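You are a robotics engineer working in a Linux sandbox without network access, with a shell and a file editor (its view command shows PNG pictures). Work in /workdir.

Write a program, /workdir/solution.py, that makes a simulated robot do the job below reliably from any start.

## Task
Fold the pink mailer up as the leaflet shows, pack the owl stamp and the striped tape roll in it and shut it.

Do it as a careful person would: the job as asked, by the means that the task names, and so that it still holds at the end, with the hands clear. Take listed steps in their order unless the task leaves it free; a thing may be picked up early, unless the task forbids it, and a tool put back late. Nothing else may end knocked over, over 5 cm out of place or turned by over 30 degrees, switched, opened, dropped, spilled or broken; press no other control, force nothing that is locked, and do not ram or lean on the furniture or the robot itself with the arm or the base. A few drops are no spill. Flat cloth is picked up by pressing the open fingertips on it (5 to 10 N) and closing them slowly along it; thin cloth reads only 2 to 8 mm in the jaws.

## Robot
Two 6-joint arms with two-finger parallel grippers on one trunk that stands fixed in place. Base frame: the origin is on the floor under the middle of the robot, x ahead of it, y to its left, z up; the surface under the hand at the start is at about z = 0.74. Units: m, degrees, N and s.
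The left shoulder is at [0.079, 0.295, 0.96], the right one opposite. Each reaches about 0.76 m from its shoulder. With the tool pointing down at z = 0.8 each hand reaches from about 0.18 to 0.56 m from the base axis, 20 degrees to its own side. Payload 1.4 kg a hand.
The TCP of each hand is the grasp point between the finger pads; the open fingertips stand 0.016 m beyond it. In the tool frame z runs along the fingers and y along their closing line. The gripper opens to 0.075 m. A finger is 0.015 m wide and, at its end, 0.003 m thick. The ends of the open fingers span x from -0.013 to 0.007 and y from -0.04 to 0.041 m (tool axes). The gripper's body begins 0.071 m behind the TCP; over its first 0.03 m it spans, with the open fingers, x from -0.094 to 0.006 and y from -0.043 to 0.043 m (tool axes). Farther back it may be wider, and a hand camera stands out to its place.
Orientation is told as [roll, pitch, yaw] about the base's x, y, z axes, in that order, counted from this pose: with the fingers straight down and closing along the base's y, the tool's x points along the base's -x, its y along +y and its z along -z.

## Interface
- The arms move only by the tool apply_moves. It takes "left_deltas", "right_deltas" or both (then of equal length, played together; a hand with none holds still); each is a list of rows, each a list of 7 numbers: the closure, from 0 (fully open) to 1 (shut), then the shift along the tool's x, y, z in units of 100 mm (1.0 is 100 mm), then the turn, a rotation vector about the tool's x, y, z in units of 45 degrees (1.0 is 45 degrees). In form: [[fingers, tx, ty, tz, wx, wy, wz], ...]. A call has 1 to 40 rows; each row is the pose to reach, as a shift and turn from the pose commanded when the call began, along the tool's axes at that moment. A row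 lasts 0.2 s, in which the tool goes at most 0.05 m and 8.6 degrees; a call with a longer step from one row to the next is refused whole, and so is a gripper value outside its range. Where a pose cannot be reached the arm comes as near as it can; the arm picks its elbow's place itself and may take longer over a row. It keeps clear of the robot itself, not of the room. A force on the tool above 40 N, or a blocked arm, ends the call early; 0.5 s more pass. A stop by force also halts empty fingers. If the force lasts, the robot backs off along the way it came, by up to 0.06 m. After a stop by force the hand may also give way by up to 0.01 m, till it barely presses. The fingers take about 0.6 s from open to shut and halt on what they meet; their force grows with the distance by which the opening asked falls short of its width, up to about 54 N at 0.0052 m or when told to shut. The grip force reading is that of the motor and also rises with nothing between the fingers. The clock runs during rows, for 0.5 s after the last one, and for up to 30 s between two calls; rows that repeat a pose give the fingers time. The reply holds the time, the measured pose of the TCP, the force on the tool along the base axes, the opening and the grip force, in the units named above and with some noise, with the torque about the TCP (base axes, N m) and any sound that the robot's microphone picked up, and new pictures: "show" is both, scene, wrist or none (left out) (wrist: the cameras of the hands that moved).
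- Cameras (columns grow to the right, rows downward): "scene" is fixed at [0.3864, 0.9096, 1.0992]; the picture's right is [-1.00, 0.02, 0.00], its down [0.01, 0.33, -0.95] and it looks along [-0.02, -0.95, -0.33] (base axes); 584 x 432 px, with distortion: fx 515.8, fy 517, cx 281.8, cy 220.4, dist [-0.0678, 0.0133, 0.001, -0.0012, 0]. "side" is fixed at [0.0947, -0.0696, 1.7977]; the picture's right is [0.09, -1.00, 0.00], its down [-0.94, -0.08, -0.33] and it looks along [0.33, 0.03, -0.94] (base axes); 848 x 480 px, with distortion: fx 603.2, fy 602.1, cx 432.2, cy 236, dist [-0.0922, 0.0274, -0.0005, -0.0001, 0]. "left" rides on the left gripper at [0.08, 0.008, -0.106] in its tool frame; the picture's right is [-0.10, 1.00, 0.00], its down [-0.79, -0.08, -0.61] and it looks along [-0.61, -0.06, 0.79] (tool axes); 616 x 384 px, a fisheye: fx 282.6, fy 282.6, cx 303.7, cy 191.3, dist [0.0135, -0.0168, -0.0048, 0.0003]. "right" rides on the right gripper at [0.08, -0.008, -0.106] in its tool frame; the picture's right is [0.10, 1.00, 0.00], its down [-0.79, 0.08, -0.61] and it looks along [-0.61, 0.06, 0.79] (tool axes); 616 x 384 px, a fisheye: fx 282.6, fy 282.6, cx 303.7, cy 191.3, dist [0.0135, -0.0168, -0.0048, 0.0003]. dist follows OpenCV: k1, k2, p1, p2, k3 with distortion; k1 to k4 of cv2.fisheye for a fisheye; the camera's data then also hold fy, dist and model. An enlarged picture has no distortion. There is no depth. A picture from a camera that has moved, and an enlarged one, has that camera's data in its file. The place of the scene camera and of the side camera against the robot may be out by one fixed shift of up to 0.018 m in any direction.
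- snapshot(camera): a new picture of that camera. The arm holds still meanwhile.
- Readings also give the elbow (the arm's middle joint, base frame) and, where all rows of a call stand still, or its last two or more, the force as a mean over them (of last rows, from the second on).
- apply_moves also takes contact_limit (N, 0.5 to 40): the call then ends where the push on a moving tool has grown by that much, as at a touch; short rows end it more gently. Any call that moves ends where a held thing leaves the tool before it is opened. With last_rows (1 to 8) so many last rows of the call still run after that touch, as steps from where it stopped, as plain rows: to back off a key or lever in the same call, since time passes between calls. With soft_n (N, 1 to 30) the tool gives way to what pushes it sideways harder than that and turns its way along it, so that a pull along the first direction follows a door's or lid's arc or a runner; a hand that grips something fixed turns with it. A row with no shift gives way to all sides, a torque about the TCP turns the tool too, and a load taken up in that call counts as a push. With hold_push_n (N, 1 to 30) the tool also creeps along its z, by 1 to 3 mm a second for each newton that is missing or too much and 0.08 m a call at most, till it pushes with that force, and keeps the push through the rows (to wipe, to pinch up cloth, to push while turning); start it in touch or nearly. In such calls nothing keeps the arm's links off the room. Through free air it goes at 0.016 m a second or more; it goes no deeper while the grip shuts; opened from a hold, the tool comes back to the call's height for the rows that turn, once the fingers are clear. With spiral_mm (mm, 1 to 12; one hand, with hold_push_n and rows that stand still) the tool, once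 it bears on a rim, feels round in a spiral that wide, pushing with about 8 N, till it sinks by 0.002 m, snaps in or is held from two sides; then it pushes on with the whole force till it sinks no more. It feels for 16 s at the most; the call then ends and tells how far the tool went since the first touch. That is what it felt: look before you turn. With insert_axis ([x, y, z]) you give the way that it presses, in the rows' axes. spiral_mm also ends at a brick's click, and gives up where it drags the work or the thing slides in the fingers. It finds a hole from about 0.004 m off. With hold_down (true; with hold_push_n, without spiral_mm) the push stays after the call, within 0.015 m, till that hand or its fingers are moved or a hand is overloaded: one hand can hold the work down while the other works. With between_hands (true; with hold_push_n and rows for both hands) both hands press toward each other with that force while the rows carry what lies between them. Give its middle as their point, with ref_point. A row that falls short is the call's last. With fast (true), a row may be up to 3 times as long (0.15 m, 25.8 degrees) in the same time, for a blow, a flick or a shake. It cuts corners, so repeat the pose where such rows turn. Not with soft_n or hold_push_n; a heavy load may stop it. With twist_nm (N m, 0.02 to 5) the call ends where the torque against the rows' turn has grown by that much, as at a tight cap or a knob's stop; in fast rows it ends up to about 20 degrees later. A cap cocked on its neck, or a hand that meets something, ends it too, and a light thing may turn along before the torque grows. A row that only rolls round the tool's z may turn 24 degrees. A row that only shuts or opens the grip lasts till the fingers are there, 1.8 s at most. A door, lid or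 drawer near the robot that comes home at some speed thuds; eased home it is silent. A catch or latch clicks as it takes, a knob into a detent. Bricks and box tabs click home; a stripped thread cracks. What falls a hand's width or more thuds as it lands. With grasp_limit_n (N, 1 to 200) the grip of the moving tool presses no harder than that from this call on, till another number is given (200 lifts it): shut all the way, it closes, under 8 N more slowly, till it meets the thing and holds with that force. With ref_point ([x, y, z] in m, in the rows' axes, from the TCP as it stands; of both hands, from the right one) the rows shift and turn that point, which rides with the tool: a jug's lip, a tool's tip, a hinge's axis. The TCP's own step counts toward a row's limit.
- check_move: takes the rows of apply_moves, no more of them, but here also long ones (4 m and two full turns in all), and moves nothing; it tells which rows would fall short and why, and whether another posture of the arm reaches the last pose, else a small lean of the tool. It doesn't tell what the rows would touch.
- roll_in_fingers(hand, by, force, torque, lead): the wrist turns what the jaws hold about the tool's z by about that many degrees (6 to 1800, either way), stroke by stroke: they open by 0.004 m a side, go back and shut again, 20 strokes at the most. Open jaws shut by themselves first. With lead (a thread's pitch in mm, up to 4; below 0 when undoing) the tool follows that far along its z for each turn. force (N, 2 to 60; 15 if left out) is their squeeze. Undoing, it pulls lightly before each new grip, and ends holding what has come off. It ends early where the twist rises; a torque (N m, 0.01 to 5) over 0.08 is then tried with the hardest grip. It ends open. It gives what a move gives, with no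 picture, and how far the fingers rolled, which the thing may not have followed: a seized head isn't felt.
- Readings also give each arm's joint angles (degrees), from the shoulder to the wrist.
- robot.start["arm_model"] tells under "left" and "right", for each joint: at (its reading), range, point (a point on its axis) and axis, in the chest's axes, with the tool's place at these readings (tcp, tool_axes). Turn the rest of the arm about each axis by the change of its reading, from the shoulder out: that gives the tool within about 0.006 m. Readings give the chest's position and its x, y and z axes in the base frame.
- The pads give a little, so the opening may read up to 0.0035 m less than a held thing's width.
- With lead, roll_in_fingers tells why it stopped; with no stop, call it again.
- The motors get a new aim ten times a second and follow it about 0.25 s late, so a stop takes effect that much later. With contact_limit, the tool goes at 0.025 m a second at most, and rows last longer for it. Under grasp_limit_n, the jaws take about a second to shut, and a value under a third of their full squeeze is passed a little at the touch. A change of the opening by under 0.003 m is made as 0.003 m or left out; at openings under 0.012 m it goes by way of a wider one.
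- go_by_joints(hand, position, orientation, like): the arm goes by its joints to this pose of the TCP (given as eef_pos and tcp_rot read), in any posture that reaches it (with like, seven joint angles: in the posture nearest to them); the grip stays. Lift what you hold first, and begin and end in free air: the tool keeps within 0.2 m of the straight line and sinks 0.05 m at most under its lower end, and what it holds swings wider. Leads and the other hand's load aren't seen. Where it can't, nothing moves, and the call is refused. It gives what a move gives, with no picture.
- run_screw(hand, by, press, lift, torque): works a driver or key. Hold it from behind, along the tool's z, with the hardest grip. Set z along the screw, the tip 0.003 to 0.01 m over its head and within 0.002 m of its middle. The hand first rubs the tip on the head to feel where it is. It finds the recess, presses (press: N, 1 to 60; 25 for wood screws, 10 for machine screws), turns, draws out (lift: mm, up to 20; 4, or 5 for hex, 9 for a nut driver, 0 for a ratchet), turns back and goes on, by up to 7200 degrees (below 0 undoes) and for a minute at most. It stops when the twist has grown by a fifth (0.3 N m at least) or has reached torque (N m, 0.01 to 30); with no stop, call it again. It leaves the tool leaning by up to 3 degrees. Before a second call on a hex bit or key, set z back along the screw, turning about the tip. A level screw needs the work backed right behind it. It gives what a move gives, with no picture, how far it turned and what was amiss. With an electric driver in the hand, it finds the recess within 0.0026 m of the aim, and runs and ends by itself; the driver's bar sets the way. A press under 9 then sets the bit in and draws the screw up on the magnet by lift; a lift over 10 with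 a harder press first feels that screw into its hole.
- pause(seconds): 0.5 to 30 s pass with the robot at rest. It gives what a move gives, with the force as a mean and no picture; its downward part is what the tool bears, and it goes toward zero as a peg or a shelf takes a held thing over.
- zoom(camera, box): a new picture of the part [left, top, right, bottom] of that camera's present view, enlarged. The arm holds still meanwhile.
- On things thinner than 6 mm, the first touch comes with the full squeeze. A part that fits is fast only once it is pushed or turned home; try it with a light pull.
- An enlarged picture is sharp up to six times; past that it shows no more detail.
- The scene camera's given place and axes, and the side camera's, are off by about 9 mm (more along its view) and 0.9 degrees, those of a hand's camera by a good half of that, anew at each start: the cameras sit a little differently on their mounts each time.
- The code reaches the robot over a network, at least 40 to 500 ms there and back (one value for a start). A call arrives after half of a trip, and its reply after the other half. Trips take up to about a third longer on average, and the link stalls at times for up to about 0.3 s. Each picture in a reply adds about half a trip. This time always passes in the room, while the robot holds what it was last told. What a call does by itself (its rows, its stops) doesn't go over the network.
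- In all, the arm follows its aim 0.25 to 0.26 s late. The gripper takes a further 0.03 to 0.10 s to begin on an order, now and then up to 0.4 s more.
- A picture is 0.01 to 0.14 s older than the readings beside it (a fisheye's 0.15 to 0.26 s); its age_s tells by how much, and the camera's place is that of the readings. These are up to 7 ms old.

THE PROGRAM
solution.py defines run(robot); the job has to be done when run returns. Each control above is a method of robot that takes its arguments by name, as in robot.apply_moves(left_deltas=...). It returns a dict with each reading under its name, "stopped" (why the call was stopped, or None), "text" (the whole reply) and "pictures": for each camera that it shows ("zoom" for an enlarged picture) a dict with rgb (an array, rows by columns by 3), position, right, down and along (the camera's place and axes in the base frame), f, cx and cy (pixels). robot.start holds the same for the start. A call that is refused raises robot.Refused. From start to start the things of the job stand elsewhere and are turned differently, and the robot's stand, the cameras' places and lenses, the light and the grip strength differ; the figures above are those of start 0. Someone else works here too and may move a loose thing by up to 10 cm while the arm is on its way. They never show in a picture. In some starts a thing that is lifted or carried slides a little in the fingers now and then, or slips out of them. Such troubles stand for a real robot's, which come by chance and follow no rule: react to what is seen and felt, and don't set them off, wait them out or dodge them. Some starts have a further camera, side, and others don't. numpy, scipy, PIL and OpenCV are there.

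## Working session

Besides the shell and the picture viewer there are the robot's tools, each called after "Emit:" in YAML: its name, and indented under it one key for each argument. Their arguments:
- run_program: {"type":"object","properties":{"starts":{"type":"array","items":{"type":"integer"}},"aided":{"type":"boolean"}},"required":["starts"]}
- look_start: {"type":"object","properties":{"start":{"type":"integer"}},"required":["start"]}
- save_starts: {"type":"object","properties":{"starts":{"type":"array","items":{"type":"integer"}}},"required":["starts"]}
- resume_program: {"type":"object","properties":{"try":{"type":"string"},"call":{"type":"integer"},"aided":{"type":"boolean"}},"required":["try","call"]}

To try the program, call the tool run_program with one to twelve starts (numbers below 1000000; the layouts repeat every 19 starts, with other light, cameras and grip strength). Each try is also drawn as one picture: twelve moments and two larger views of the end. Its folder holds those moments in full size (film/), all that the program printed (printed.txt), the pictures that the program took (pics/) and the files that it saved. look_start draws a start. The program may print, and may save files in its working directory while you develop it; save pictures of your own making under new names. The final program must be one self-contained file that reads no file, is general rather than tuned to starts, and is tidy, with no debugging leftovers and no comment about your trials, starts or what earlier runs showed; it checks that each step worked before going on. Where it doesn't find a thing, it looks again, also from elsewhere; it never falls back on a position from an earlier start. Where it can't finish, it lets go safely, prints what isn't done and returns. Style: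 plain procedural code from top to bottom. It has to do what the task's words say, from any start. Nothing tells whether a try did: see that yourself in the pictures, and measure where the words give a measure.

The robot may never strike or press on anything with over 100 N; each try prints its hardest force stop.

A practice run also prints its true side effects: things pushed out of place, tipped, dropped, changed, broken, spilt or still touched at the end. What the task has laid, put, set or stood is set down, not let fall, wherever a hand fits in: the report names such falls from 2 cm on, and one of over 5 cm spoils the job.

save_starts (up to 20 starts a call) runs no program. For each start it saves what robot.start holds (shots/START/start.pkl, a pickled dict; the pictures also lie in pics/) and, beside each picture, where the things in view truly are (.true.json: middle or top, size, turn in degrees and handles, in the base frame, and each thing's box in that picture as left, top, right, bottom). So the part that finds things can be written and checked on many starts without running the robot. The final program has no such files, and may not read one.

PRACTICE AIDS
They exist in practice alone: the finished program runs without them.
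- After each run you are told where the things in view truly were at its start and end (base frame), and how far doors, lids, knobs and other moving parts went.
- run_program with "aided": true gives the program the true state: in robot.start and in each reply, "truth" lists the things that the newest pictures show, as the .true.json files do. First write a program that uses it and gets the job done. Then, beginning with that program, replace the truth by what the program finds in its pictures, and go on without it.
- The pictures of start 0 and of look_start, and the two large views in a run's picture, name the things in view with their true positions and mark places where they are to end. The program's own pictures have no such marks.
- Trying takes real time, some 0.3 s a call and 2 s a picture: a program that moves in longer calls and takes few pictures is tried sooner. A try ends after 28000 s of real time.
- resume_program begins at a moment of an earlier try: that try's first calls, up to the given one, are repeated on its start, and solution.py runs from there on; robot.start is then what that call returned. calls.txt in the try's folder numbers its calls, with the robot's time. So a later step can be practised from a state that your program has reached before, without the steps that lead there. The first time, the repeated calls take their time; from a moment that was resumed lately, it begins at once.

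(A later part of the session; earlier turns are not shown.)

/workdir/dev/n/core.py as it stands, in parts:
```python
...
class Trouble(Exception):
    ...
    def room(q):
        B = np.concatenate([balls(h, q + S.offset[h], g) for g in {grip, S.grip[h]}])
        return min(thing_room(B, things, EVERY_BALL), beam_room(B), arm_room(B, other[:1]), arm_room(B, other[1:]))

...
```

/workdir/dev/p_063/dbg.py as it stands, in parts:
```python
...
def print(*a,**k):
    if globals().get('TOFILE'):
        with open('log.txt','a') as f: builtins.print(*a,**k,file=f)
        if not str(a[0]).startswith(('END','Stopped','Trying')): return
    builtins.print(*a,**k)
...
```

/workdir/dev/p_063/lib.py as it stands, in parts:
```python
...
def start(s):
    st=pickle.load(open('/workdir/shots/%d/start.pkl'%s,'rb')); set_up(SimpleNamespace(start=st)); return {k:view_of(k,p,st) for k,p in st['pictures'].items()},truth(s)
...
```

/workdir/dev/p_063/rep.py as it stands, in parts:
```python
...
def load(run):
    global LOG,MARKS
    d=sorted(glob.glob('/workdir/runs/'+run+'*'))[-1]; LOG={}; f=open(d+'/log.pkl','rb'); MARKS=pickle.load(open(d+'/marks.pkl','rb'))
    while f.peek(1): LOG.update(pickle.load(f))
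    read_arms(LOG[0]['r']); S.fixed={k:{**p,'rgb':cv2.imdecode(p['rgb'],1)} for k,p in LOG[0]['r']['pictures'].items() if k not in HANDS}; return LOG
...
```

```bash
cd /workdir/dev/p; cat see.py; cat dbg.py; cat find.py | sed -n 60,125p
```

```text
# ---------------------------------------------------------------- looking

FOLD_RANGES = {'back ear': (0, 120), 'front ear': (-50, 120), 'front wall': (0, 110), 'back wall': (0, 96), 'inner wall': (0, 40),
               'lid wing': (0, 120), 'tuck flap': (0, 100)}
NUDGED, MOVED = (0.03, 0.03, 8), (0.17, 0.17, 35)


def furnish(without=None):
    """Gathers points on the things that stand round the mailer."""
    S.things = cKDTree(np.concatenate([NOTHING, *[apply(flat_pose(*place), SHAPES[k].body) for k, place in S.places.items() if k != without]]))


def overview():
    """Whole pictures from all cameras, with the free hands out of the way."""
    for h in HANDS:
        if not S.holding[h]:
            park(h)
    return [view_of(k, note(S.robot.snapshot(camera=k))['pictures'][k], S.last) for k in (*S.fixed, *HANDS)]


def glance(point, turn=0, hands=HANDS):
    """A view from a hand that is brought over a point in the mailer's frame; turn picks another side to look from."""
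    def ways(yaw, lean):
        R = rot(UP, yaw) @ frame(-UP, U) @ rot(V, lean)
        return [way(point, R, 0., (0.01, 0, 0.15))], abs(lean) * 1e-4 + 0.004 * (1 - cs(yaw - turn)[0])
    found = best(S.box, [(options(ways, product(range(0, 360, 30), range(-30, 31, 15)), card_but(), hands=hands, least=0.025), None)])
    if found is None:
        raise Trouble('no place to look from')
    park(OTHER[found.worker.hand])
    travel(found.worker.hand, found.worker.ways[0])
    return picture(found.worker.hand)


def survey():
    """Finds the mailer and what stands round it, and sees that both hands' cameras have it in sight."""
    views = overview()
    for view in views:
        S.box = flat_pose(*locate([view], mailer_shape(), (0.4, 0.1, -90), (0.3, 0.4, 180), 20000)[0])
        found = take_in(views)
        if found:
            break
    else:
        raise Trouble('the mailer is not to be seen')
    S.edge = table_edge(found)
    S.places['leaflet'], _ = locate(found, SHAPES['leaflet'], (0.7, 0.15, 0), (0.2, 0.35, 35), 20000)
    for h in set(HANDS) - {view.name for view in found}:
        with suppress(Trouble):
            found += take_in([glance(0.05 * UP, hands=[h])])
    find_tray(found)


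def find_tray(views):
    known = 'tray' in S.places
    place, scores = locate(views, SHAPES['tray'], *((S.places['tray'], (0.11, 0.11, 30)) if known else ((0.42, -0.1, 0), (0.28, 0.32, 90))), 8000)
    print('   tray', np.round(place * [1000, 1000, 1]), scores.round(2), item_truth('tray'))  #D
    if scores.max() > 0.4 or not known:
        S.places['tray'] = place
    for name in ITEMS:
        if name not in S.packed:
            find_item(views, name, S.places['tray'], 0.16)
    furnish()
    show_places()  #D


def find_item(views, name, middle, span):
    """Looks for a thing round a place and tells whether it shows there."""
    places = [locate([view], SHAPES[name], middle, (span, span, 180), int(3000 + 3e5 * span ** 2)) for view in views]
    place, (score,) = max(places, key=lambda found: found[1][0])
    print('   item', name[:4], *['%s%s%.2f' % (v.name[0], np.round(p * [1000, 1000, 1]), s[0]) for v, (p, s) in zip(views, places)], item_truth(name))  #D
    if score > 0.5:
        S.places[name] = place
    return score > 0.5


def outline_share(view, without=()):
    """How much of the mailer's outline shows where it is thought to be."""
    e = visible_edges(view, S.box, S.angles, ~np.isin(list(PANELS), without))
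    if not len(e.points):
        return 0.
    clear = e.free & (sample(view.features, e.at[None])[0, :, 3] < 0.3)
    return (clear & (match_edges(view, e, 4, True)[1] > 0)).sum() / max(clear.sum(), 30)


def lock(view, without, span=None, least=0.6):
    """Tries a view by itself, after a search within a span if one is given; where the outline fits, notes how its camera stands."""
    before, reaches = deepcopy((S.box, S.angles, S.offset, S.spread)), (20, 14, 9, 6, 4, 3)
    if span:
        view.guess = np.linalg.inv(flat_pose(*locate([view], mailer_shape(without), flat_place(S.box), span, 5000)[0])) @ view.camera
        reaches = (200, 100, *reaches)
        loosen(0.05, 15)
    observe([view], reaches)
    view.share = outline_share(view, without)  #D
    view.guess = np.linalg.inv(S.box) @ view.camera if outline_share(view, without) > least else None
    (S.box, S.angles, S.offset, S.spread), view.error = before, np.zeros(6)
    place_camera(view)
    return view.guess is not None


def likely_folds(name):
    """The angles at which a fold may be found; a side's three folds are sought together."""
    if 'outer wall' in name:
        tops = {rest: np.interp(rest, [30, 75, 115, 180], [0, 48, 48, 80]) for rest in range(12, 185, 6)}
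        return [dict(zip(carried(name), (a, top, rest - top))) for a in range(2, 91, 4) for rest, top in tops.items() if rest < 40 + 1.7 * a]
    if name == 'lid':
        return [{name: a, 'tuck flap': b} for a in range(-9, 96, 4) for b in range(0, 115, 8) if a < 70 or b < 30 or 80 < b < 70 + 2.5 * (100 - a)]
    low, high = FOLD_RANGES[name.replace('left ', '').replace('right ', '')]
    return [{name: a} for a in range(low, high + 1, 2)]


def take_in(views, folds=()):
    """Brings the mailer's place and some of its folds up to date; gives the views in which it was found."""
    without = [k for name in folds for k in carried(name)]
    for h in {view.name for view in views} & set(HANDS):
        age_offsets(h)
    lost = [view for view in views if not lock(view, without)]
    if any([lock(view, without, NUDGED, 0.75) or lock(view, without, MOVED) for view in lost]):
        loosen(0.04, 10)
    found, spread = [view for view in views if view.guess is not None], S.spread.copy()
    observe(found, (200, 100, 6, 4, 3))
    if found and folds:
        S.spread = spread
        for name in folds:
            scan(found, name, likely_folds(name))
        observe(found, (6, 4, 3))
    told(views, lost, folds)  #D
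    return found


def look(*cameras, folds=()):
    return take_in([picture(name) for name in cameras], folds)


def check(h, *folds):
    """Sees where the mailer has got to and how some folds have set."""
    loosen(0.006, 2.5)
    if not look(h, *S.fixed, *([] if S.holding[OTHER[h]] else [OTHER[h]]), folds=folds):
        raise Trouble('the mailer is not to be seen')


def still_there(h):
    """Has a hand look at the mailer, and the other cameras too if it sees too little."""
    before = S.box
    if not (look(h) or look(*S.fixed, OTHER[h])) or apart(before, S.box)[0] > 0.015 or apart(before, S.box)[1] > 6:
        raise Trouble('the mailer is not where it was')


def approach(o):
    """Brings a hand to the first waypoint of an option, has it look from there and lays the waypoints out anew."""
    go_line(o)  #D
    S.tried.append(label(o.hand, o))
    if not S.holding[OTHER[o.hand]]:
        park(OTHER[o.hand])
    travel(o.hand, o.ways[0])
    still_there(o.hand)
    o.ways = o.make(*o.choice)[0] or o.ways
    return o.hand, o.ways


def free_hands():
    """The working hand lets go and draws back, and then the holding one; a thing that is being carried is kept."""
    for h in sorted(HANDS, key=lambda h: bool(S.holding[h])):
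        with suppress(Trouble, S.robot.Refused):
            if S.holding[h]:
                let_go(h)
        with suppress(Trouble, S.robot.Refused):
            if in_box(h)[2] < 0.25:
                draw_back(h, S.grip[h] if S.carrying == h else grip_for(S.last[h + '_opening'] + 0.014), 0.04, 0.035)


# ---------------------------------------------------------------- DEBUG
import pickle, time, base64, zlib
np.set_printoptions(formatter={'all':lambda x:'%g'%x},linewidth=250)
class D: said={}; marks={}; log={}; truth={}; calls=0; scan=''; troubles=0; pics=True; quiet=True
_note=note
import builtins
def print(*a,**k):
    if globals().get('TOFILE'):
        with open('log.txt','a') as f: builtins.print(*a,**k,file=f)
        if not str(a[0]).startswith(('END','Stopped','Trying')): return
    builtins.print(*a,**k)
def note(r):
    _note(r); D.calls+=1
    for t in r.get('truth') or []: D.truth[t['name']]=t
    if 'pictures' in r and r['pictures']:
        with open('log.pkl','ab') as f: pickle.dump({D.calls:dict(r={**r,'pictures':{k:{**p,'rgb':cv2.imencode('.png',p['rgb'])[1]} for k,p in r['pictures'].items()}},state=state(),truth=dict(D.truth),last={k:v for k,v in S.last.items() if k not in('pictures','truth')})},f)
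    msg=[x for x in r['text'].split('\n') if not re.match(r'(time_s|stops so far|left_|right_|chest|(left|right) joints allow|zoom|picture|a new|the picture)',x)]
    if any(msg) and 'left_eef_pos' in r and not r.get('pictures'): print('   MSG',D.calls,[m[:110] for m in msg])
    return r
def state(): return pickle.dumps({k:v for k,v in vars(S).items() if k not in ('robot','last','fixed','arm','things')})
def dump(): pickle.dump(D.marks,open('marks.pkl','wb'))
def tang(): return {k:D.truth['pink mailer '+k]['now'] for k in HINGES if 'pink mailer '+k in D.truth}
def tbox():
    t=D.truth['pink mailer']; return T([*t['centre'][:2],TABLE],rot(UP,t['yaw']))
def short(k): return ''.join(w[0] for w in k.split())
def push(h):
    q=joints(h); M,ax,pt=fk(h,q); dq=np.radians(ik(h,S.command[h])[0]-ik(h,reading(h))[0])
    J=np.cross(ax[0],apply(M[0],TIP)-pt[0]); w=1/np.array([.5,.5,.5,.1,.1,.1])
    return S.box[:3,:3].T@np.linalg.lstsq(J*w[:,None],STIFFNESS*dq*w,rcond=None)[0]
def line(tag,*hp):
    s='%d %s t%.0f'%(D.calls,tag,S.last['time_s'])
    for h,p in zip(hp[::2],hp[1::2]): s+=' %s%s F%s o%.1f g%.0f'%(h[0],np.round(in_box(h,p)*1000,1),np.round(push(h),1),S.last[h+'_opening']*1000,S.last[h+'_grasp_force'])
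    if 'pink mailer' in D.truth:
        t=D.truth['pink mailer']; s+=' box %.0f,%.0f,%g,%g'%(t['centre'][0]*1000,t['centre'][1]*1000,t['yaw'],t['tilt'])
    now=tang(); every='MARK' in tag
    print(s,*['%s=%g'%(short(k),a) for k,a in now.items() if (abs(a)>0.9 if every else abs(a-D.said.get(k,0))>0.45)]); D.said.update({k:a for k,a in now.items() if every or abs(a-D.said.get(k,0))>0.45})
def draw(v,k=2):
    im=cv2.resize(v.pic['rgb'][:,:,::-1],None,fx=k,fy=k,interpolation=cv2.INTER_CUBIC); e=visible_edges(v,S.box,S.angles)
    if len(e.at):
        off,w=match_edges(v,e,3)
        for q,o,ww in zip(e.at,off,w): cv2.circle(im,tuple(((q+0.5)*k-0.5).round().astype(int)),1,(0,255,0) if ww>0 and abs(o)<1.5 else (255,0,0),-1)
    return im
def told(views,lost,folds):
    if D.pics:
        for v in views: cv2.imwrite('v%04d_%s.jpg'%(D.calls,v.name),draw(v,2 if v.name in HANDS else 1))
    ta=tang(); bad=['%s:%.0f/%g'%(short(k),S.angles[k],ta.get(k,-1)) for k in HINGES if k in folds or k in ta and abs(S.angles[k]-ta[k])>3]
    e=np.round((flat_place(S.box)-flat_place(tbox()))*[1000,1000,1]) if 'pink mailer' in D.truth else ''
    line('see %s e%s %s %s'%(' '.join(v.name[0]+v.name[1]*(v.name[0]=='s')+'?'*any(v is x for x in lost)+'%.2f/%.2f'%(v.share,outline_share(v)) for v in views),e,' '.join(bad),np.round([S.seen.get(k,-1) for k in folds]) if folds and hasattr(S,'seen') else ''))
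def item_truth(name):
    t=D.truth.get({'tape roll':'striped tape roll'}.get(name,name)); return t and 'T%s %g %g'%(np.round(np.array(t['centre'])*1000),t['yaw'],t['tilt'])
def show_places(): print('   places',*['%s%s'%(k[:4],np.round(p*[1000,1000,1])) for k,p in S.places.items()],'edge %.3f'%S.edge)
def mark(name):
    D.marks[D.calls]=(name,state(),dict(D.truth),{k:v for k,v in S.last.items() if k not in('pictures','truth')},S.arm,{k:{**p,'rgb':np.zeros((*p['rgb'].shape[:2],0),np.uint8)} for k,p in S.fixed.items()})
    line('== MARK '+name+' cpu%.0f'%time.process_time()); dump()
    if name==globals().get('STOP') : raise Stop()
class Stop(Exception): pass
def inject(where,first):
    key=(where,len(S.locked))
    if key==getattr(D,'inject',None): D.inject=None; first(); raise Trouble('injected')
def troubled():
    D.troubles+=1; line('TROUBLE')
    if D.troubles>globals().get('TROUBLES',3): raise Stop()
def go_line(o):
    print('  go',o.hand,'room %.0f/%.0f cost %.0f'%(o.room*1000,getattr(S,'room',0)*1000,o.cost*1000),aims(o.hand,stacked(o.ways),S.box)[0][2].round(),o.make.__name__,*[a if isinstance(a,str) else np.round(a,3) for a in o.choice if not isinstance(a,list)])
_run=run; _set_up=set_up; _survey=survey
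def set_up(robot):
    if 'SAVED' in globals():
        name,st,D.truth,S.last,S.arm,S.fixed=pickle.loads(zlib.decompress(base64.b64decode(SAVED))); vars(S).update(pickle.loads(st)); S.robot=robot; furnish()
        D.calls=SAVED_CALL-1; note(robot.start); del STEPS[:[s[0] for s in STEPS].index(name) if name!='survey' else 0]; return
    _set_up(robot); D.calls=-1; note(robot.start)
    if not globals().get('SIDECAM',int(abs(robot.start['left_eef_pos'][0])*1e4+0.5)%2): S.fixed.pop('side',None)
    if globals().get('INJECT'): D.inject=[('creased',0),('creased',1),('lift',1),None,None][int(abs(robot.start['right_eef_pos'][0])*1e4+0.5)%5]
    print('cameras',list(S.fixed),getattr(D,'inject',None))
def survey():
    if 'SAVED' not in globals(): _survey(); mark('survey')
def run(robot):
    try: _run(robot)
    except Stop: print('STOP')
    except Exception:
        import traceback; print('END crash',traceback.format_exc()[-900:])
    finally:
        dump(); print('END cpu%.0f'%time.process_time(),[m[0][:22] for m in D.marks.values()][-1:],'troubles',D.troubles); line('MARK end')
        scores = shape_scores(views, cues, shape, places)
        top = np.argsort(-scores.sum(0), kind='stable')[:keep]
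        found = places[top[0]], scores[:, top[0]]
        places = np.r_[places[top], np.repeat(places[top], 400 // keep, 0) + spread * dice.normal(size=(400 // keep * keep, 3))]
        spread = spread * 0.7
    return found


def grid(xs, ys, zs):
    return np.array(list(product(xs, ys, zs)), float)


def border(half_x, half_y, z, count=9):
    t = np.linspace(-1, 1, count)
    return np.r_[grid(t * half_x, (-half_y, half_y), [z]), grid((-half_x, half_x), t * half_y, [z])]


def ring(radius, z):
    return np.c_[radius * np.array(cs(np.arange(0, 360, 15))).T, np.full(24, z)]


def make_shapes():
    """For each thing its colour, dots that show it, dots that do not, and points on its body."""
    face = grid(np.linspace(-0.018, 0.018, 13), np.linspace(-0.0225, 0.0225, 16), [0.023])
    owl = (np.hypot(face[:, 0], np.minimum(face[:, 1] + 0.006, 0)) < 0.0105) & (face[:, 1] < 0.0145)
    eyes = np.abs(face[:, 1] - 0.008) < 0.004
    easel = T([0, 0, 0], rot(V, -LEAFLET[2]))
    page = [apply(easel, np.concatenate([border(LEAFLET[0] / 2 + m, LEAFLET[1] / 2 + m, 0) for m in margins]) + LEAFLET[0] / 2 * U)
            for margins in ((-0.005, -0.015, -0.05), (0.008, 0.03))]
    shapes = {'owl stamp': ('wood against ink', face[~owl], face[owl & ~eyes], np.r_[border(0.021, 0.025, 0.004), border(0.021, 0.025, 0.022)]),
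              'tape roll': ('teal', np.r_[ring(0.0175, 0.022), ring(0.0225, 0.022)], np.r_[ring(0.013, 0.022), ring(0.007, 0.022)],
                            np.r_[ring(0.024, 0.004), ring(0.024, 0.022)]),
              'tray': ('white', np.r_[border(0.055, 0.085, 0.007), border(0.042, 0.075, 0.004)], np.r_[border(0.068, 0.098, 0.002), border(0.08, 0.11, 0)],
                       np.r_[border(0.06, 0.09, 0.002, 25), border(0.06, 0.09, 0.008, 25)]),
              'leaflet': ('white', *page, apply(easel, grid(np.linspace(0, LEAFLET[0], 25), np.linspace(-0.5, 0.5, 40) * LEAFLET[1], [0])))}
    return {k: SimpleNamespace(colour=colour, inside=inside, outside=outside, body=body) for k, (colour, inside, outside, body) in shapes.items()}


def mailer_shape(without=()):
    """The mailer as it is folded now; what lies flat is ringed by bare table."""
    frames, inside, outside = panel_frames(np.eye(4), S.angles), [], []
    for name in PANELS:
        if name not in without:
            inside.append(apply(frames[name], PANELS[name].dots[::17]))
    M = np.array(list(frames.values()))[EDGE_PANEL]
    rim = np.cross(EDGE_ALONG, UP)
    for by, dots in ((-0.004, inside), (0.008, outside)):
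        P = np.einsum('nij,nj->ni', M[:, :3, :3], EDGE_POINTS + by * rim) + M[:, :3, 3]
        keep = (EDGE_CREASE == 0) & ~np.isin(EDGE_PANEL, [list(PANELS).index(k) for k in without])
        if by > 0:
            keep &= (P[:, 2] < 0.004) & ~covered(frames, np.array([0, 0, 5.]), P - 0.004 * UP, -1, 1)
        dots.append(P[keep][::6])
    return SimpleNamespace(colour='pink', inside=np.concatenate(inside), outside=outside[0] if len(outside[0]) > 20 else outside[0][:0])


LEAFLET = (0.3, 0.42, 60)
SHAPES = make_shapes()


def table_edge(views):
    """How far ahead the table begins: the nearest strip from which on the views show wood or card."""
    xs, ys = np.arange(S.box[0, 3], 0.1, -0.005), np.linspace(-0.25, 0.4, 60)
    strips = grid(xs, ys, [TABLE]).reshape(len(xs), -1, 3)
    votes = np.concatenate([shown(view, np.maximum(cue(view, 'wood'), cue(view, 'pink')), strips) for view in views], 1)
    bare = (votes > 0.5).sum(1) <= (votes < -0.5).sum(1)
    return xs[np.argmax(np.r_[bare[1:], True])]
```

View /workdir/runs/063_start113/pics/915_zoom.png

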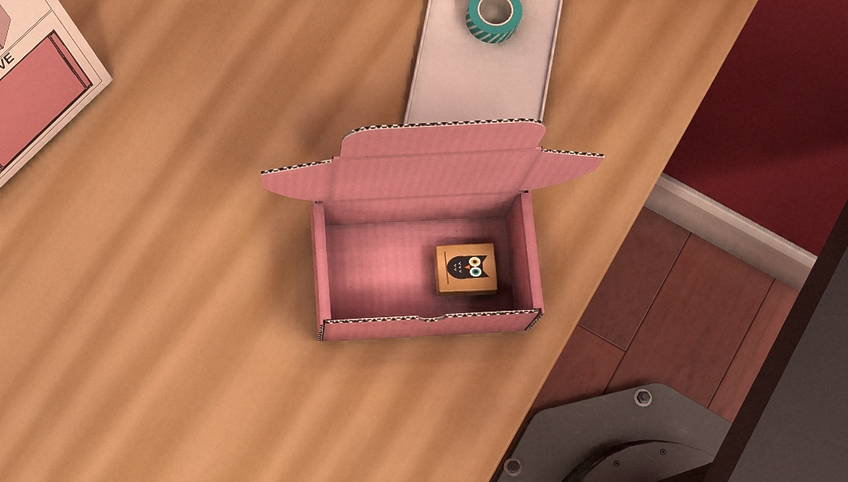

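```bash
cd /workdir/dev/p; export OMP_NUM_THREADS=1 OPENBLAS_NUM_THREADS=1; cp /workdir/solution.py /tmp/clean063.py; cmp /tmp/clean063.py ../solution_063.py
cat > /tmp/p1.py <<'EOF'
import pickle,numpy as np
rooms=pickle.load(open('/workdir/dev/p/rooms.pkl','rb')); edges=pickle.load(open('/workdir/dev/p/edges.pkl','rb'))
np.set_printoptions(precision=3,suppress=True)
for n in range(19):
    k=n if n in rooms else None
    print(n, {a:np.array(b) for a,b in rooms[n].items()}, round(edges[n],3))
print(list(rooms))
import glob
m=pickle.load(open(glob.glob('/workdir/runs/061_start97/marks.pkl')[0],'rb'))
for c,v in m.items():
    st=pickle.loads(v[1]); print(c,v[0], {k:round(a) for k,a in st['angles'].items()} if 'lock' in v[0] or 'pack' in v[0] else '', st['packed'])
EOF
python3 /tmp/p1.py; grep -n "no room" -B25 -A25 /workdir/runs/061_start97/log.txt | cut -c1-220
```

```text
0 {'leaflet': array([ 0.629,  0.089, -9.117]), 'box': array([  0.367,   0.23 , -63.   ]), 'tray': array([  0.433,  -0.095, -12.321]), 'tape roll': array([  0.442,  -0.054, 129.933]), 'owl stamp': array([ 0.426, -0.135, -3.454])} 0.182
1 {'leaflet': array([0.69 , 0.249, 2.214]), 'box': array([   0.333,    0.11 , -109.   ]), 'tray': array([  0.435,  -0.222, -50.255]), 'tape roll': array([ 0.466, -0.193, 32.759]), 'owl stamp': array([  0.404,  -0.248, -45.619])} 0.213
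2 {'leaflet': array([0.591, 0.167, 7.34 ]), 'box': array([  0.302,   0.109, -70.   ]), 'tray': array([ 0.362, -0.231, 79.472]), 'tape roll': array([ 0.321, -0.222, 80.8  ]), 'owl stamp': array([ 0.402, -0.236, 84.956])} 0.132
3 {'leaflet': array([ 0.633,  0.062, 13.876]), 'box': array([  0.279,   0.13 , -88.   ]), 'tray': array([  0.371,  -0.252, -42.437]), 'tape roll': array([  0.343,  -0.281, -91.829]), 'owl stamp': array([  0.399,  -0.222, 141.767])} 0.144
4 {'leaflet': array([  0.709,   0.145, -10.707]), 'box': array([  0.31 ,   0.173, -79.   ]), 'tray': array([ 0.479, -0.216,  7.217]), 'tape roll': array([  0.484,  -0.255, 138.233]), 'owl stamp': array([   0.474,   -0.174, -169.765])} 0.19
5 {'leaflet': array([ 0.649,  0.16 , 11.657]), 'box': array([  0.28 ,   0.142, -58.   ]), 'tray': array([ 0.307, -0.209, 49.483]), 'tape roll': array([ 0.339, -0.235,  1.767]), 'owl stamp': array([   0.275,   -0.184, -122.631])} 0.14
6 {'leaflet': array([0.757, 0.144, 1.193]), 'box': array([   0.419,    0.116, -105.   ]), 'tray': array([  0.405,  -0.206, -21.283]), 'tape roll': array([   0.39 ,   -0.244, -173.872]), 'owl stamp': array([  0.417,  -0.168, 165.339])} 0.239
7 {'leaflet': array([ 0.677,  0.154, -7.824]), 'box': array([  0.35,   0.21, -52.  ]), 'tray': array([  0.409,  -0.106, -58.194]), 'tape roll': array([  0.444,  -0.083, -64.379]), 'owl stamp': array([  0.375,  -0.127, -53.279])} 0.205
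8 {'leaflet': array([ 0.705,  0.097, -4.24 ]), 'box': array([  0.391,   0.113, -68.   ]), 'tray': array([  0.499,  -0.262, -43.429]), 'tape roll': array([  0.525,  -0.228, -12.561]), 'owl stamp': array([  0.471,  -0.29 , -33.905])} 0.261
9 {'leaflet': array([ 0.597,  0.089, -1.826]), 'box': array([   0.307,    0.123, -111.   ]), 'tray': array([ 0.312, -0.227, 75.976]), 'tape roll': array([  0.351,  -0.237, -35.651]), 'owl stamp': array([  0.272,  -0.215, 259.508])} 0.177
10 {'leaflet': array([ 0.636,  0.174, -4.894]), 'box': array([  0.347,   0.149, -29.   ]), 'tray': array([ 0.456, -0.134, 74.341]), 'tape roll': array([  0.415,  -0.12 , 194.836]), 'owl stamp': array([ 0.494, -0.143, 77.19 ])} 0.147
11 {'leaflet': array([ 0.645,  0.101, -4.128]), 'box': array([   0.326,    0.053, -104.   ]), 'tray': array([  0.504,  -0.207, -57.693]), 'tape roll': array([ 0.468, -0.228, 56.937]), 'owl stamp': array([  0.537,  -0.184, 128.864])} 0.201
12 {'leaflet': array([0.661, 0.118, 2.226]), 'box': array([   0.329,    0.221, -109.   ]), 'tray': array([  0.518,  -0.098, -31.509]), 'tape roll': array([  0.497,  -0.132, 106.849]), 'owl stamp': array([  0.539,  -0.061, 153.965])} 0.199
13 {'leaflet': array([ 0.614,  0.297, 12.12 ]), 'box': array([   0.291,    0.225, -147.   ]), 'tray': array([  0.384,  -0.17 , -46.988]), 'tape roll': array([   0.413,   -0.14 , -157.388]), 'owl stamp': array([  0.352,  -0.197, -44.484])} 0.136
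14 {'leaflet': array([ 0.769,  0.091, -9.748]), 'box': array([   0.441,    0.222, -114.   ]), 'tray': array([ 0.525, -0.173, 57.759]), 'tape roll': array([  0.488,  -0.152, 198.54 ]), 'owl stamp': array([  0.569,  -0.139, 141.412])} 0.306
15 {'leaflet': array([0.786, 0.187, 7.116]), 'box': array([  0.494,   0.222, -68.   ]), 'tray': array([  0.503,  -0.099, -63.084]), 'tape roll': array([  0.54 ,  -0.078, 135.85 ]), 'owl stamp': array([  0.468,  -0.117, -58.602])} 0.294
16 {'leaflet': array([  0.618,   0.231, -12.674]), 'box': array([  0.31 ,   0.209, -97.   ]), 'tray': array([  0.44 ,  -0.088, -69.64 ]), 'tape roll': array([ 0.478, -0.071, 40.131]), 'owl stamp': array([  0.401,  -0.101, -69.392])} 0.155
17 {'leaflet': array([0.586, 0.136, 6.25 ]), 'box': array([  0.25 ,   0.225, -73.   ]), 'tray': array([ 0.336, -0.071, 82.208]), 'tape roll': array([  0.376,  -0.077, -23.098]), 'owl stamp': array([  0.294,  -0.066, -93.73 ])} 0.15
18 {'leaflet': array([  0.798,   0.223, -11.04 ]), 'box': array([  0.471,   0.235, -57.   ]), 'tray': array([ 0.486, -0.172, 19.74 ]), 'tape roll': array([ 0.5  , -0.21 , 48.239]), 'owl stamp': array([   0.473,   -0.133, -155.076])} 0.296
[0, 1, 2, 3, 4, 5, 6, 7, 8, 9, 10, 11, 12, 13, 14, 15, 16, 17, 18, 1019, 1020, 1021, 1022, 1023, 1024, 1025, 1026, 1027, 1028, 1029, 1030, 1031, 1032, 1033, 1034, 1035, 1036, 1037]
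5 survey  {}
18 lift the back ears  {}
33 lift the back ears  {}
66 fold the back ears  {}
103 fold the back ears  {}
118 lift the front and side flaps  {}
132 lift the front and side flaps  {}
163 lift the front and side flaps  {}
178 lift the front and side flaps  {}
191 lift the front and side flaps  {}
206 crease the back wall  {}
256 fold the front wall up  {}
305 fold the front ears in  {}
339 fold the front ears in  {}
410 lock the sides {'front wall': 89, 'back wall': 88, 'lid': 0, 'tuck flap': 0, 'left front ear': 90, 'left back ear': 90, 'left outer wall': 90, 'left wall top': 88, 'left inner wall': 92, 'left lid wing': 0, 'right front ear': 95, 'right back ear': 89, 'right outer wall': 0, 'right wall top': 0, 'right inner wall': 18, 'right lid wing': 0} {}
517 lock the sides {'front wall': 91, 'back wall': 89, 'lid': 0, 'tuck flap': 0, 'left front ear': 90, 'left back ear': 90, 'left outer wall': 90, 'left wall top': 88, 'left inner wall': 92, 'left lid wing': 0, 'right front ear': 90, 'right back ear': 90, 'right outer wall': 89, 'right wall top': 87, 'right inner wall': 92, 'right lid wing': 0} {}
581 pack the stamp and the tape {'front wall': 95, 'back wall': 89, 'lid': 0, 'tuck flap': 0, 'left front ear': 90, 'left back ear': 90, 'left outer wall': 90, 'left wall top': 88, 'left inner wall': 91, 'left lid wing': 0, 'right front ear': 89, 'right back ear': 90, 'right outer wall': 90, 'right wall top': 88, 'right inner wall': 91, 'right lid wing': 0} {'owl stamp': array([0.032, 0.004])}
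637 pack the stamp and the tape {'front wall': 94, 'back wall': 89, 'lid': 0, 'tuck flap': 0, 'left front ear': 90, 'left back ear': 90, 'left outer wall': 89, 'left wall top': 88, 'left inner wall': 91, 'left lid wing': 0, 'right front ear': 88, 'right back ear': 90, 'right outer wall': 90, 'right wall top': 88, 'right inner wall': 91, 'right lid wing': 0} {'owl stamp': array([0.032, 0.004]), 'tape roll': array([-0.022,  0.004])}
688 shut the lid  {'owl stamp': array([0.032, 0.004]), 'tape roll': array([-0.022,  0.004])}
724 shut the lid  {'owl stamp': array([0.032, 0.004]), 'tape roll': array([-0.022,  0.004])}
741 shut the lid  {'owl stamp': array([0.032, 0.004]), 'tape roll': array([-0.022,  0.004])}
769 shut the lid  {'owl stamp': array([0.032, 0.004]), 'tape roll': array([-0.022,  0.004])}
778 shut the lid  {'owl stamp': array([0.032, 0.004]), 'tape roll': array([-0.022,  0.004])}
366-  go left room 69/69 cost 0 [19 30 111 43 91 82] carry_ways front wall -0.04 -1 0
367-546 see l0.75/0.76 e[-2 -2 0] fw:94/90.3 lwt:89/93.3 liw:91/86 rwt:87/93.2 riw:91/86.1  t1086 box 386,98,-117,0
368-551 carried t1095 l[-63.9 -49.7 41.4] F[-0 -0.3 -1.7] o2.4 g56 box 380,113,-131,0 fw=91.2
369-556 see l0.78/0.75 sc0.96/0.96 r0.90/0.91 e[-2 -1 1] fw:95/91.2 lwt:88/93.2 liw:91/86.1 rwt:87/93.1 riw:91/86.2  t1099 box 380,113,-131,0
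370-  go right room 21/19 cost 2 [10 28 123 14 94 16] pick_ways owl stamp 0 -15
371-   item owl  r[398 -232 84]0.85 T[400 -236 753] 85 0
372-  go right room 23/19 cost 2 [12 29 121 15 94 17] pick_ways owl stamp 0 -15
373-   item owl  r[398 -232 86]0.85 T[400 -236 753] 85 0
374-564 down t1115 r[249.2 238.5 12.3] F[-0.3 0.1 -1.6] o61.9 g0 box 380,113,-131,0
375-565 gripped t1118 r[248.9 238.1 11.3] F[-0 0.1 -0.7] o41.5 g17 box 380,113,-131,0
376-  go right room 19/19 cost 3 [53 55 72 37 91 3] put_ways owl stamp 0.028 1 -15
377-568 see r0.65/0.65 e[-2 -1 1] fw:95/91.2 lwt:88/93.2 liw:91/86.1 rwt:87/93.1 riw:91/86.2  t1128 box 380,113,-131,0
378-570 above t1131 r[27.4 -0 99.9] F[-0 0.1 0.1] o41.5 g17 box 380,113,-131,0
379-571 t [28 0 56] t1133 r[25.4 0 61] F[-0.4 0.1 -1.2] o41.5 g17 box 380,113,-131,0
380-572 t [28 0 26] t1135 r[27.9 0.4 26.2] F[-0.5 0 -1] o41.5 g16 box 380,113,-131,0
381-573 set t1137 r[32.8 -0.5 10.5] F[-0.6 0.1 -3.2] o41.5 g17 box 380,113,-131,0
382-574 opened t1139 r[32.3 0.8 10.3] F[-0.5 -0.1 -3] o46.6 g0 box 380,113,-131,0
383-578 see r0.67/0.67 sc0.92/0.92 l0.98/0.98 e[-2 -0 0] fw:95/90.9 lwt:88/93.2 liw:91/86.1 rwt:88/93.1 riw:91/86.2  t1142 box 380,113,-131,0
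384-581 see l0.63/0.68 e[-7 -0 -1] fw:95/90.9 lwt:88/93.2 liw:91/86.1 rwt:88/93.1 riw:91/86.2  t1160 box 383,108,-128,0 l=-0.7
385-   item owl  l[359 80 141]0.81 T[364 82 752] 142 0
386-581 == MARK pack the stamp and the tape cpu118 t1160 box 383,108,-128,0 fw=90.9 bw=89.6 lfe=89.5 lbe=89.4 low=89.6 lwt=93.2 liw=86.1 rfe=89.5 rbe=89.4 row=89.6 rwt=93.1 riw=86.2
387-   item tape s[319 -222 243]0.56 l[320 -205 -112]0.60 r[311 -230 -20]0.97 T[320 -222 753] -100 0
388-   tray [355 -234 80] [0.52 0.49 0.95] None
389-   item tape s[320 -223 195]0.57 l[320 -205 -4]0.59 r[310 -230 146]0.98 T[320 -222 753] -100 0
390-   places leaf[594 167 8] tray[355 -234 80] tape[310 -230 146] edge 0.172
391:Trying again to pack the stamp and the tape: no room for the hands
392-588 TROUBLE t1165 box 383,108,-128,0
393-591 see l0.98/0.99 r0.94/0.94 sc0.97/0.97 e[-2 -2 0] fw:95/90.9 lwt:88/93.2 liw:91/86.1 rwt:88/93.1 riw:92/86.2  t1165 box 383,108,-128,0
394-   item tape s[319 -222 64]0.56 l[319 -221 12]0.64 r[320 -223 11]0.98 T[320 -222 753] -100 0
395-   tray [363 -232 80] [0.51 0.71 1] None
396-   item tape s[320 -223 198]0.57 l[319 -222 191]0.64 r[320 -222 43]0.98 T[320 -222 753] -100 0
397-   places leaf[594 167 8] tray[363 -232 80] tape[320 -222 43] edge 0.172
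398-  move [0.381 0.106 -127.508] -> [0.377 0.093 -130.478] room 21 cost 6/6 n30 from None
399-  go left room 68/68 cost 0 [20 31 109 45 91 73] carry_ways front wall -0.02 -1 0
400-599 see l0.61/0.65 e[-2 -2 0] fw:95/90.9 lwt:88/93.2 liw:91/86.1 rwt:88/93.1 riw:92/86.2  t1184 box 383,108,-128,0
401-607 carried t1195 l[-12.3 -32 43.5] F[1.2 -0.7 -5.8] o2.4 g58 box 390,88,-130,0
402-612 see l0.64/0.69 sc0.97/0.97 r0.87/0.90 e[-2 -1 0] fw:95/91.2 lwt:88/93.1 liw:91/86.2 rwt:88/93 riw:92/86.3  t1201 box 389,88,-130,0
403-  go right room 21/18 cost 2 [16 18 140 7 86 -16] pick_ways tape roll 80 -15
404-   item tape r[319 -219 -29]1.00 T[320 -222 753] -100 0
405-618 down t1216 r[279.4 142.3 13.1] F[-0.2 0 -1.7] o67.7 g0 box 389,88,-130,0
406-619 gripped t1219 r[280.2 141.6 11.4] F[0.1 -0.1 0.3] o46.1 g17 box 389,88,-130,0
407-  go right room 18/18 cost 6 [50 67 49 49 90 -0] put_ways tape roll -0.028 1 -15
408-622 see r?0.01/0.02 e[-2 -1 0] fw:95/91.2 lwt:88/93.1 liw:91/86.2 rwt:88/93 riw:92/86.3  t1229 box 389,88,-130,0
409-624 see sc0.92/0.93 l0.96/0.96 e[-2 -1 0] fw:95/91.2 lwt:88/93.1 liw:91/86.2 rwt:88/93 riw:91/86.3  t1229 box 389,88,-130,0
410-626 above t1233 r[-28.1 0.6 99.1] F[0.2 0.1 -0.5] o46.1 g17 box 389,88,-130,0
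411-627 t [-28 0 56] t1235 r[-29 0.2 56.5] F[0 0.2 -0.7] o46.1 g17 box 389,88,-130,0
412-628 t [-28 0 26] t1237 r[-27.9 0.8 26.7] F[-0.3 0.1 -1] o46.1 g17 box 389,88,-130,0
413-629 set t1239 r[-24.6 -0.1 14] F[-0.8 0.1 -4.4] o46.1 g17 box 389,88,-130,0
414-630 opened t1242 r[-25.4 -0.3 17] F[-1.1 0.2 -5.3] o52.1 g0 box 391,87,-130,0
415-634 see r0.84/0.78 sc0.92/0.92 l0.97/0.98 e[-3 -1 0] fw:94/90.9 lwt:88/93.1 liw:91/86.3 rwt:88/92.9 riw:91/86.4  t1245 box 391,87,-130,0
416-637 see l0.72/0.61 e[-6 -1 -1] fw:94/90.9 lwt:88/93.1 liw:91/86.3 rwt:88/92.9 riw:91/86.4  t1261 box 395,85,-132,0 l=-1.2
```

```bash
cd /workdir/dev/p; export OMP_NUM_THREADS=1 OPENBLAS_NUM_THREADS=1
cat > dlib.py <<'EOF'
# dry world for single steps
import sys,pickle,json,glob,time,os
import numpy as np
from scipy.spatial.transform import Rotation as Rot
P='/workdir/dev/p/'
src=''.join(open(P+f+'.py').read() for f in 'core model vis world find see place ops pack main dbg'.split())
rooms=pickle.load(open(P+'rooms.pkl','rb')); edges=pickle.load(open(P+'edges.pkl','rb')); os.chdir('/tmp')
FOLDED={'front wall': 91, 'back wall': 89, 'lid': 0, 'tuck flap': 0, 'left front ear': 90, 'left back ear': 90, 'left outer wall': 90, 'left wall top': 88, 'left inner wall': 92, 'left lid wing': 0, 'right front ear': 90, 'right back ear': 90, 'right outer wall': 89, 'right wall top': 87, 'right inner wall': 92, 'right lid wing': 0}
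class Refused(Exception): pass
class Fake:
    Refused=Refused
    def __init__(s,n,G):
        s.G=G; s.start=pickle.load(open('/workdir/shots/%d/start.pkl'%n,'rb'))
        s.r={k:v for k,v in s.start.items() if k not in('pictures','truth')}; s.r['text']=''; s.r['stopped']=None
    def apply_moves(s,**k):
        G=s.G; S=G['S']; s.r=dict(s.r); n=0
        for h in G['HANDS']:
            if h+'_deltas' in k:
                R=np.array(k[h+'_deltas']); n=len(R); assert n<=40 and R[:,0].min()>=0 and R[:,0].max()<=1,R[:,0]
                M=[np.eye(4)]+[G['T'](r[1:4]/10,G['rotv'](np.radians(r[4:]*45))) for r in R]
                P=S.command[h]@M[-1]; q=G['ik'](h,P)[0]
                s.r[h+'_eef_pos']=P[:3,3]; s.r[h+'_tcp_rot']=Rot.from_matrix(P[:3,:3]*[-1,1,-1]).as_euler('xyz',degrees=True)
                s.r[h+'_joint angles']=np.insert(q,2,0); s.r[h+'_opening']=0.075*(1-R[-1,0])
        s.r['text']='click'; s.r['time_s']+=0.2*n+0.6; return s.r
    def pause(s,seconds): s.r['time_s']+=seconds; return s.r
def world(n,verbose=False):
    G={}; exec(src,G); G['TOFILE']=0; G['TROUBLES']=99; S=G['S']; room=rooms[n]; out=G['OUT']=[]
    def overview():
        for h in G['HANDS']: G['park'](h)
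    truth=G['TRUTH']={k:np.array(v,float) for k,v in room.items() if k!='box'}
    def find_item(views,name,middle,span):
        S.places[name]=np.array(middle,float) if span==0.04 else truth[name].copy(); return True
    def note(r):
        S.last=r; S.clicks+=1; return r
    def go_line(o): out.append('%s:%s%.0f/%.0f'%(o.make.__name__[:3],o.hand[0],min(o.room,getattr(S,'room',1))*1000,o.cost*1000))
    def pr(*a,**k):
        if verbose: print(*a)
        if str(a[0]).startswith('Trying'): out.append('!'+a[0].split(': ')[1])
    G.update(overview=overview,find_tray=lambda v:None,find_item=find_item,look=lambda *a,**k:True,take_in=lambda *a,**k:True,picture=lambda *a,**k:None,dump=lambda:None,line=lambda *a:None,mark=lambda n:None,retrim=lambda *a:0.,holds=lambda *a:True,note=note,go_line=go_line,print=pr)
    G['set_up'](Fake(n,G)); S.box=G['flat_pose'](*room['box']); S.edge=edges[n]; S.places.update({k:v.copy() for k,v in truth.items()}); G['furnish'](); overview()
    return G,S
EOF
cat > /tmp/p2.py <<'EOF'
import sys; sys.path.insert(0,'/workdir/dev/p')
from dlib import *
for slot in (0.028,-0.028):
  for box in [(0.437,0.033,-146),(0.432,0.038,-143),(0.442,0.028,-149)]:
    G,S=world(18); S.angles.update(FOLDED); S.locked=['left','right']; S.box=G['flat_pose'](*box); del S.places['owl stamp']; S.packed['owl stamp']=np.array([slot,0]); G['furnish']()
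    found=G['picks']('tape roll'); print(slot,box,'room',G['card_room'](np.array([box])), sorted({(o.hand,o.choice[2]) for o in found}), len(found), max([o.room for o in found],default=0))
    print([ (h,[o.choice for g in G['put_job']('tape roll',h,range(-45,46,15))[0] for o in g.options]) for h in ['right']])
    t=time.time()
    try: G['insist'](*G['STEPS'][7])
    except G['Trouble'] as e: print('FAIL',e)
    print(G['OUT'],round(time.time()-t))
EOF
python3 /tmp/p2.py
```

```text
0.028 (0.437, 0.033, -146) room [0.0469667] [('right', -45), ('right', -30), ('right', -15), ('right', 0), ('right', 15), ('right', 30)] 57 0.028240605666316393
[('right', [('tape roll', np.float64(-0.028), -1, 0), ('tape roll', np.float64(-0.028), -1, -15), ('tape roll', np.float64(-0.028), 1, -15), ('tape roll', np.float64(-0.028), -1, -30)])]
['pic:r22/2', 'put:r22/4'] 2
0.028 (0.432, 0.038, -143) room [0.0424257] [('right', -45), ('right', -30), ('right', -15), ('right', 0), ('right', 15), ('right', 30)] 57 0.02824060566631599
[('right', [('tape roll', np.float64(-0.028), -1, 0), ('tape roll', np.float64(-0.028), -1, -15), ('tape roll', np.float64(-0.028), 1, -15), ('tape roll', np.float64(-0.028), -1, -30)])]
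['pic:r22/2', 'put:r22/4'] 2
0.028 (0.442, 0.028, -149) room [0.0517873] [('right', -45), ('right', -30), ('right', -15), ('right', 0), ('right', 15), ('right', 30)] 57 0.028240605666316226
[('right', [('tape roll', np.float64(-0.028), -1, 0), ('tape roll', np.float64(-0.028), -1, -15), ('tape roll', np.float64(-0.028), 1, -15), ('tape roll', np.float64(-0.028), -1, -30)])]
['pic:r22/2', 'put:r22/4'] 2
-0.028 (0.437, 0.033, -146) room [0.0469667] [('right', -45), ('right', -30), ('right', -15), ('right', 0), ('right', 15), ('right', 30)] 57 0.028240605666316393
[('right', [('tape roll', np.float64(0.028), 1, 0), ('tape roll', np.float64(0.028), 1, -15), ('tape roll', np.float64(0.028), -1, -15), ('tape roll', np.float64(0.028), 1, -30), ('tape roll', np.float64(0.028), -1, -30)])]
['pic:r22/2', 'put:r22/4'] 2
-0.028 (0.432, 0.038, -143) room [0.0424257] [('right', -45), ('right', -30), ('right', -15), ('right', 0), ('right', 15), ('right', 30)] 57 0.02824060566631599
[('right', [('tape roll', np.float64(0.028), 1, 0), ('tape roll', np.float64(0.028), 1, -15), ('tape roll', np.float64(0.028), -1, -15), ('tape roll', np.float64(0.028), 1, -30), ('tape roll', np.float64(0.028), -1, -30)])]
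['pic:r22/2', 'put:r22/4'] 2
-0.028 (0.442, 0.028, -149) room [0.0517873] [('right', -45), ('right', -30), ('right', -15), ('right', 0), ('right', 15), ('right', 30)] 57 0.028240605666316226
[('right', [('tape roll', np.float64(0.028), 1, 0), ('tape roll', np.float64(0.028), 1, -15), ('tape roll', np.float64(0.028), -1, -15), ('tape roll', np.float64(0.028), 1, -30), ('tape roll', np.float64(0.028), -1, -30)])]
['pic:r22/2', 'put:r22/4'] 2
```

```bash
cd /workdir/runs/063_start113; ls; sed -n 1,60p /workdir/dev/p/find.py; cat pics/911_right.json; python3 - <<'EOF'
import cv2,numpy as np
ims=[cv2.resize(cv2.imread('pics/%s.png'%n),(616,384)) for n in ('908_scene','909_side','910_left','911_right')]
cv2.imwrite('/workdir/m.png',np.vstack([np.hstack(ims[:2]),np.hstack(ims[2:])]))
EOF
grep -v "snapshot\|zoom" calls.txt | tail -5; sed -n 735,790p calls.txt | tr '\n' ';'
```

```text
calls.txt
film
film.png
pics
printed.txt
solution.py


# ---------------------------------------------------------------- finding things

def cue(view, colour):
    """A picture that is 1 where a colour shows, -1 where another does and 0 where the robot is in the way."""
    pic = view.pic
    logs = np.log(cv2.GaussianBlur(pic['rgb'].astype(np.float32), (0, 0), 0.8) + 6)
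    tones = logs - logs[..., 1:2] * [1, 0, 1]
    wood = tones[(tones[..., 0] - tones[..., 2] > 0.4) & (tones[..., 0] + tones[..., 2] < 0.24) & (tones[..., 1] > 4.2)]
    red, light, blue = np.moveaxis(tones - np.median(np.r_[wood[::7], np.tile([0.31, 4.9, -0.32], (100, 1))], 0), 2, 0)
    ink = ramp(cv2.morphologyEx(light, cv2.MORPH_BLACKHAT, np.ones((45, 45))), 0.45, 0.8) * ramp(np.abs(red), 0.45, 0.35)
    timber = ramp(blue, 0.2, 0.08) * ramp(red, 0.35, 0.25) * ramp(light, -1.2, -0.8)
    glare = ramp(pic['rgb'][..., 0].astype(np.float32), 240, 250) * ramp(pic['rgb'][..., 1].astype(np.float32), 235, 225)
    share = {'pink': ramp(blue, 0.2, 0.3) * np.maximum(ramp(red, -0.14, -0.06), glare) * ramp(red, 0.56, 0.44) * ramp(light, -1.4, -1.1),
             'white': ramp(blue, 0.08, 0.18) * ramp(red, -0.04, -0.12) * ramp(red, -0.5, -0.4) * ramp(light, -0.8, -0.5),
             'teal': ramp(red, -0.34, -0.5) * ramp(light, -1.4, -1.1),
             'wood': timber,
             'wood against ink': (1 - ink) * (1 + timber) / 2}[colour]
    _, blobs = cv2.connectedComponents(view.features[..., 3].astype(np.uint8))
    hidden = (np.isin(blobs, np.r_[blobs[0], blobs[-1], blobs[:, 0], blobs[:, -1]]) & (blobs > 0)).astype(np.uint8)
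    ahead = (view.arms - view.camera[:3, 3]) @ view.camera[:3, 2]
    for at, radius, far in zip(project(pic, view.camera, view.arms), np.tile(BALL_RADII, 2), ahead):
        if far > radius + 0.1:
            cv2.circle(hidden, tuple(int(x) for x in at), int(pic['f'] * (radius + 0.008) / far), 1, -1)
    hidden[[0, -1]] = hidden[:, [0, -1]] = 1
    return ((2 * share - 1) * (1 - hidden)).astype(np.float32)


def flat_pose(x, y, yaw):
    return T([x, y, TABLE], rot(UP, yaw))


def flat_place(M):
    return np.array([*M[:2, 3], (np.degrees(np.arctan2(M[1, 0], M[0, 0])) + 270) % 360 - 270])


def laid_out(dots, places):
    """Where a thing's dots are at each of some places (x, y, yaw) on the table."""
    c, s = cs(places[:, 2:])
    return np.stack([places[:, :1] + c * dots[:, 0] - s * dots[:, 1], places[:, 1:2] + s * dots[:, 0] + c * dots[:, 1], TABLE + dots[:, 2] + 0 * c], -1)


def shown(view, image, points):
    return sample(image, project(view.pic, view.camera, points.reshape(-1, 3)).reshape(len(points), -1, 2))


def shape_scores(views, cues, shape, places):
    """For each view and place, how well the shape's inner dots show its colour and its outer dots don't."""
    points = laid_out(np.r_[shape.inside, shape.outside], places)
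    weights = np.r_[[1 / len(shape.inside)] * len(shape.inside), [-1 / max(1, len(shape.outside))] * len(shape.outside)]
    return np.array([shown(view, image, points) @ weights for view, image in zip(views, cues)]) / np.abs(weights).sum()


def locate(views, shape, middle, span, count=1500):
    """The place (x, y, yaw) within a span where a shape shows best, and its score in each view."""
    dice, cues = np.random.default_rng(0), [cue(view, shape.colour) for view in views]
    places, spread = np.r_[[middle], middle + span * dice.uniform(-1, 1, (count, 3))], np.array(span) / count ** (1 / 3)
    for keep in (100, 40, 20, 12, 8, 5, 4, 3, 1):
        scores = shape_scores(views, cues, shape, places)
{"position": [0.2047, -0.3866, 1.2123], "right": [-0.4487, 0.6199, -0.6437], "down": [0.1123, 0.7536, 0.6476], "along": [0.8866, 0.2183, -0.4078], "f": 282.6, "cx": 303.7, "cy": 191.3, "fy": 282.6, "dist": [0.0135, -0.0168, -0.0048, 0.0003], "model": "fisheye", "age_s": 0.239}808 1347.6 s apply_moves
809 1350.8 s apply_moves
814 1352.6 s apply_moves
815 1356.0 s apply_moves
816 1360.1 s apply_moves
735 1253.3 s apply_moves;736 1256.1 s apply_moves;737 1258.6 s apply_moves;738 1259.6 s apply_moves;739 1260.6 s apply_moves;740 1261.6 s apply_moves;741 1262.6 s apply_moves;742 1264.4 s apply_moves;743 1267.4 s apply_moves;744 1267.5 s snapshot;745 1267.7 s zoom;746 1267.9 s zoom;747 1268.1 s snapshot;748 1270.4 s apply_moves;749 1270.5 s snapshot;750 1271.2 s zoom;751 1271.3 s zoom;752 1271.5 s snapshot;753 1272.8 s apply_moves;754 1273.8 s apply_moves;755 1276.5 s apply_moves;756 1279.2 s apply_moves;757 1280.2 s apply_moves;758 1281.2 s apply_moves;759 1282.2 s apply_moves;760 1283.2 s apply_moves;761 1285.6 s apply_moves;762 1288.6 s apply_moves;763 1288.7 s snapshot;764 1288.9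 s zoom;765 1289.0 s zoom;766 1289.2 s snapshot;767 1298.9 s apply_moves;768 1299.0 s snapshot;769 1300.1 s apply_moves;770 1301.1 s apply_moves;771 1303.9 s apply_moves;772 1306.4 s apply_moves;773 1307.4 s apply_moves;774 1308.4 s apply_moves;775 1309.6 s apply_moves;776 1310.6 s apply_moves;777 1312.5 s apply_moves;778 1315.5 s apply_moves;779 1315.6 s snapshot;780 1315.7 s zoom;781 1316.1 s zoom;782 1316.3 s snapshot;783 1318.7 s apply_moves;784 1322.0 s apply_moves;785 1326.0 s apply_moves;786 1326.1 s snapshot;787 1326.3 s snapshot;788 1326.5 s zoom;789 1326.6 s zoom;790 1327.2 s snapshot;
```

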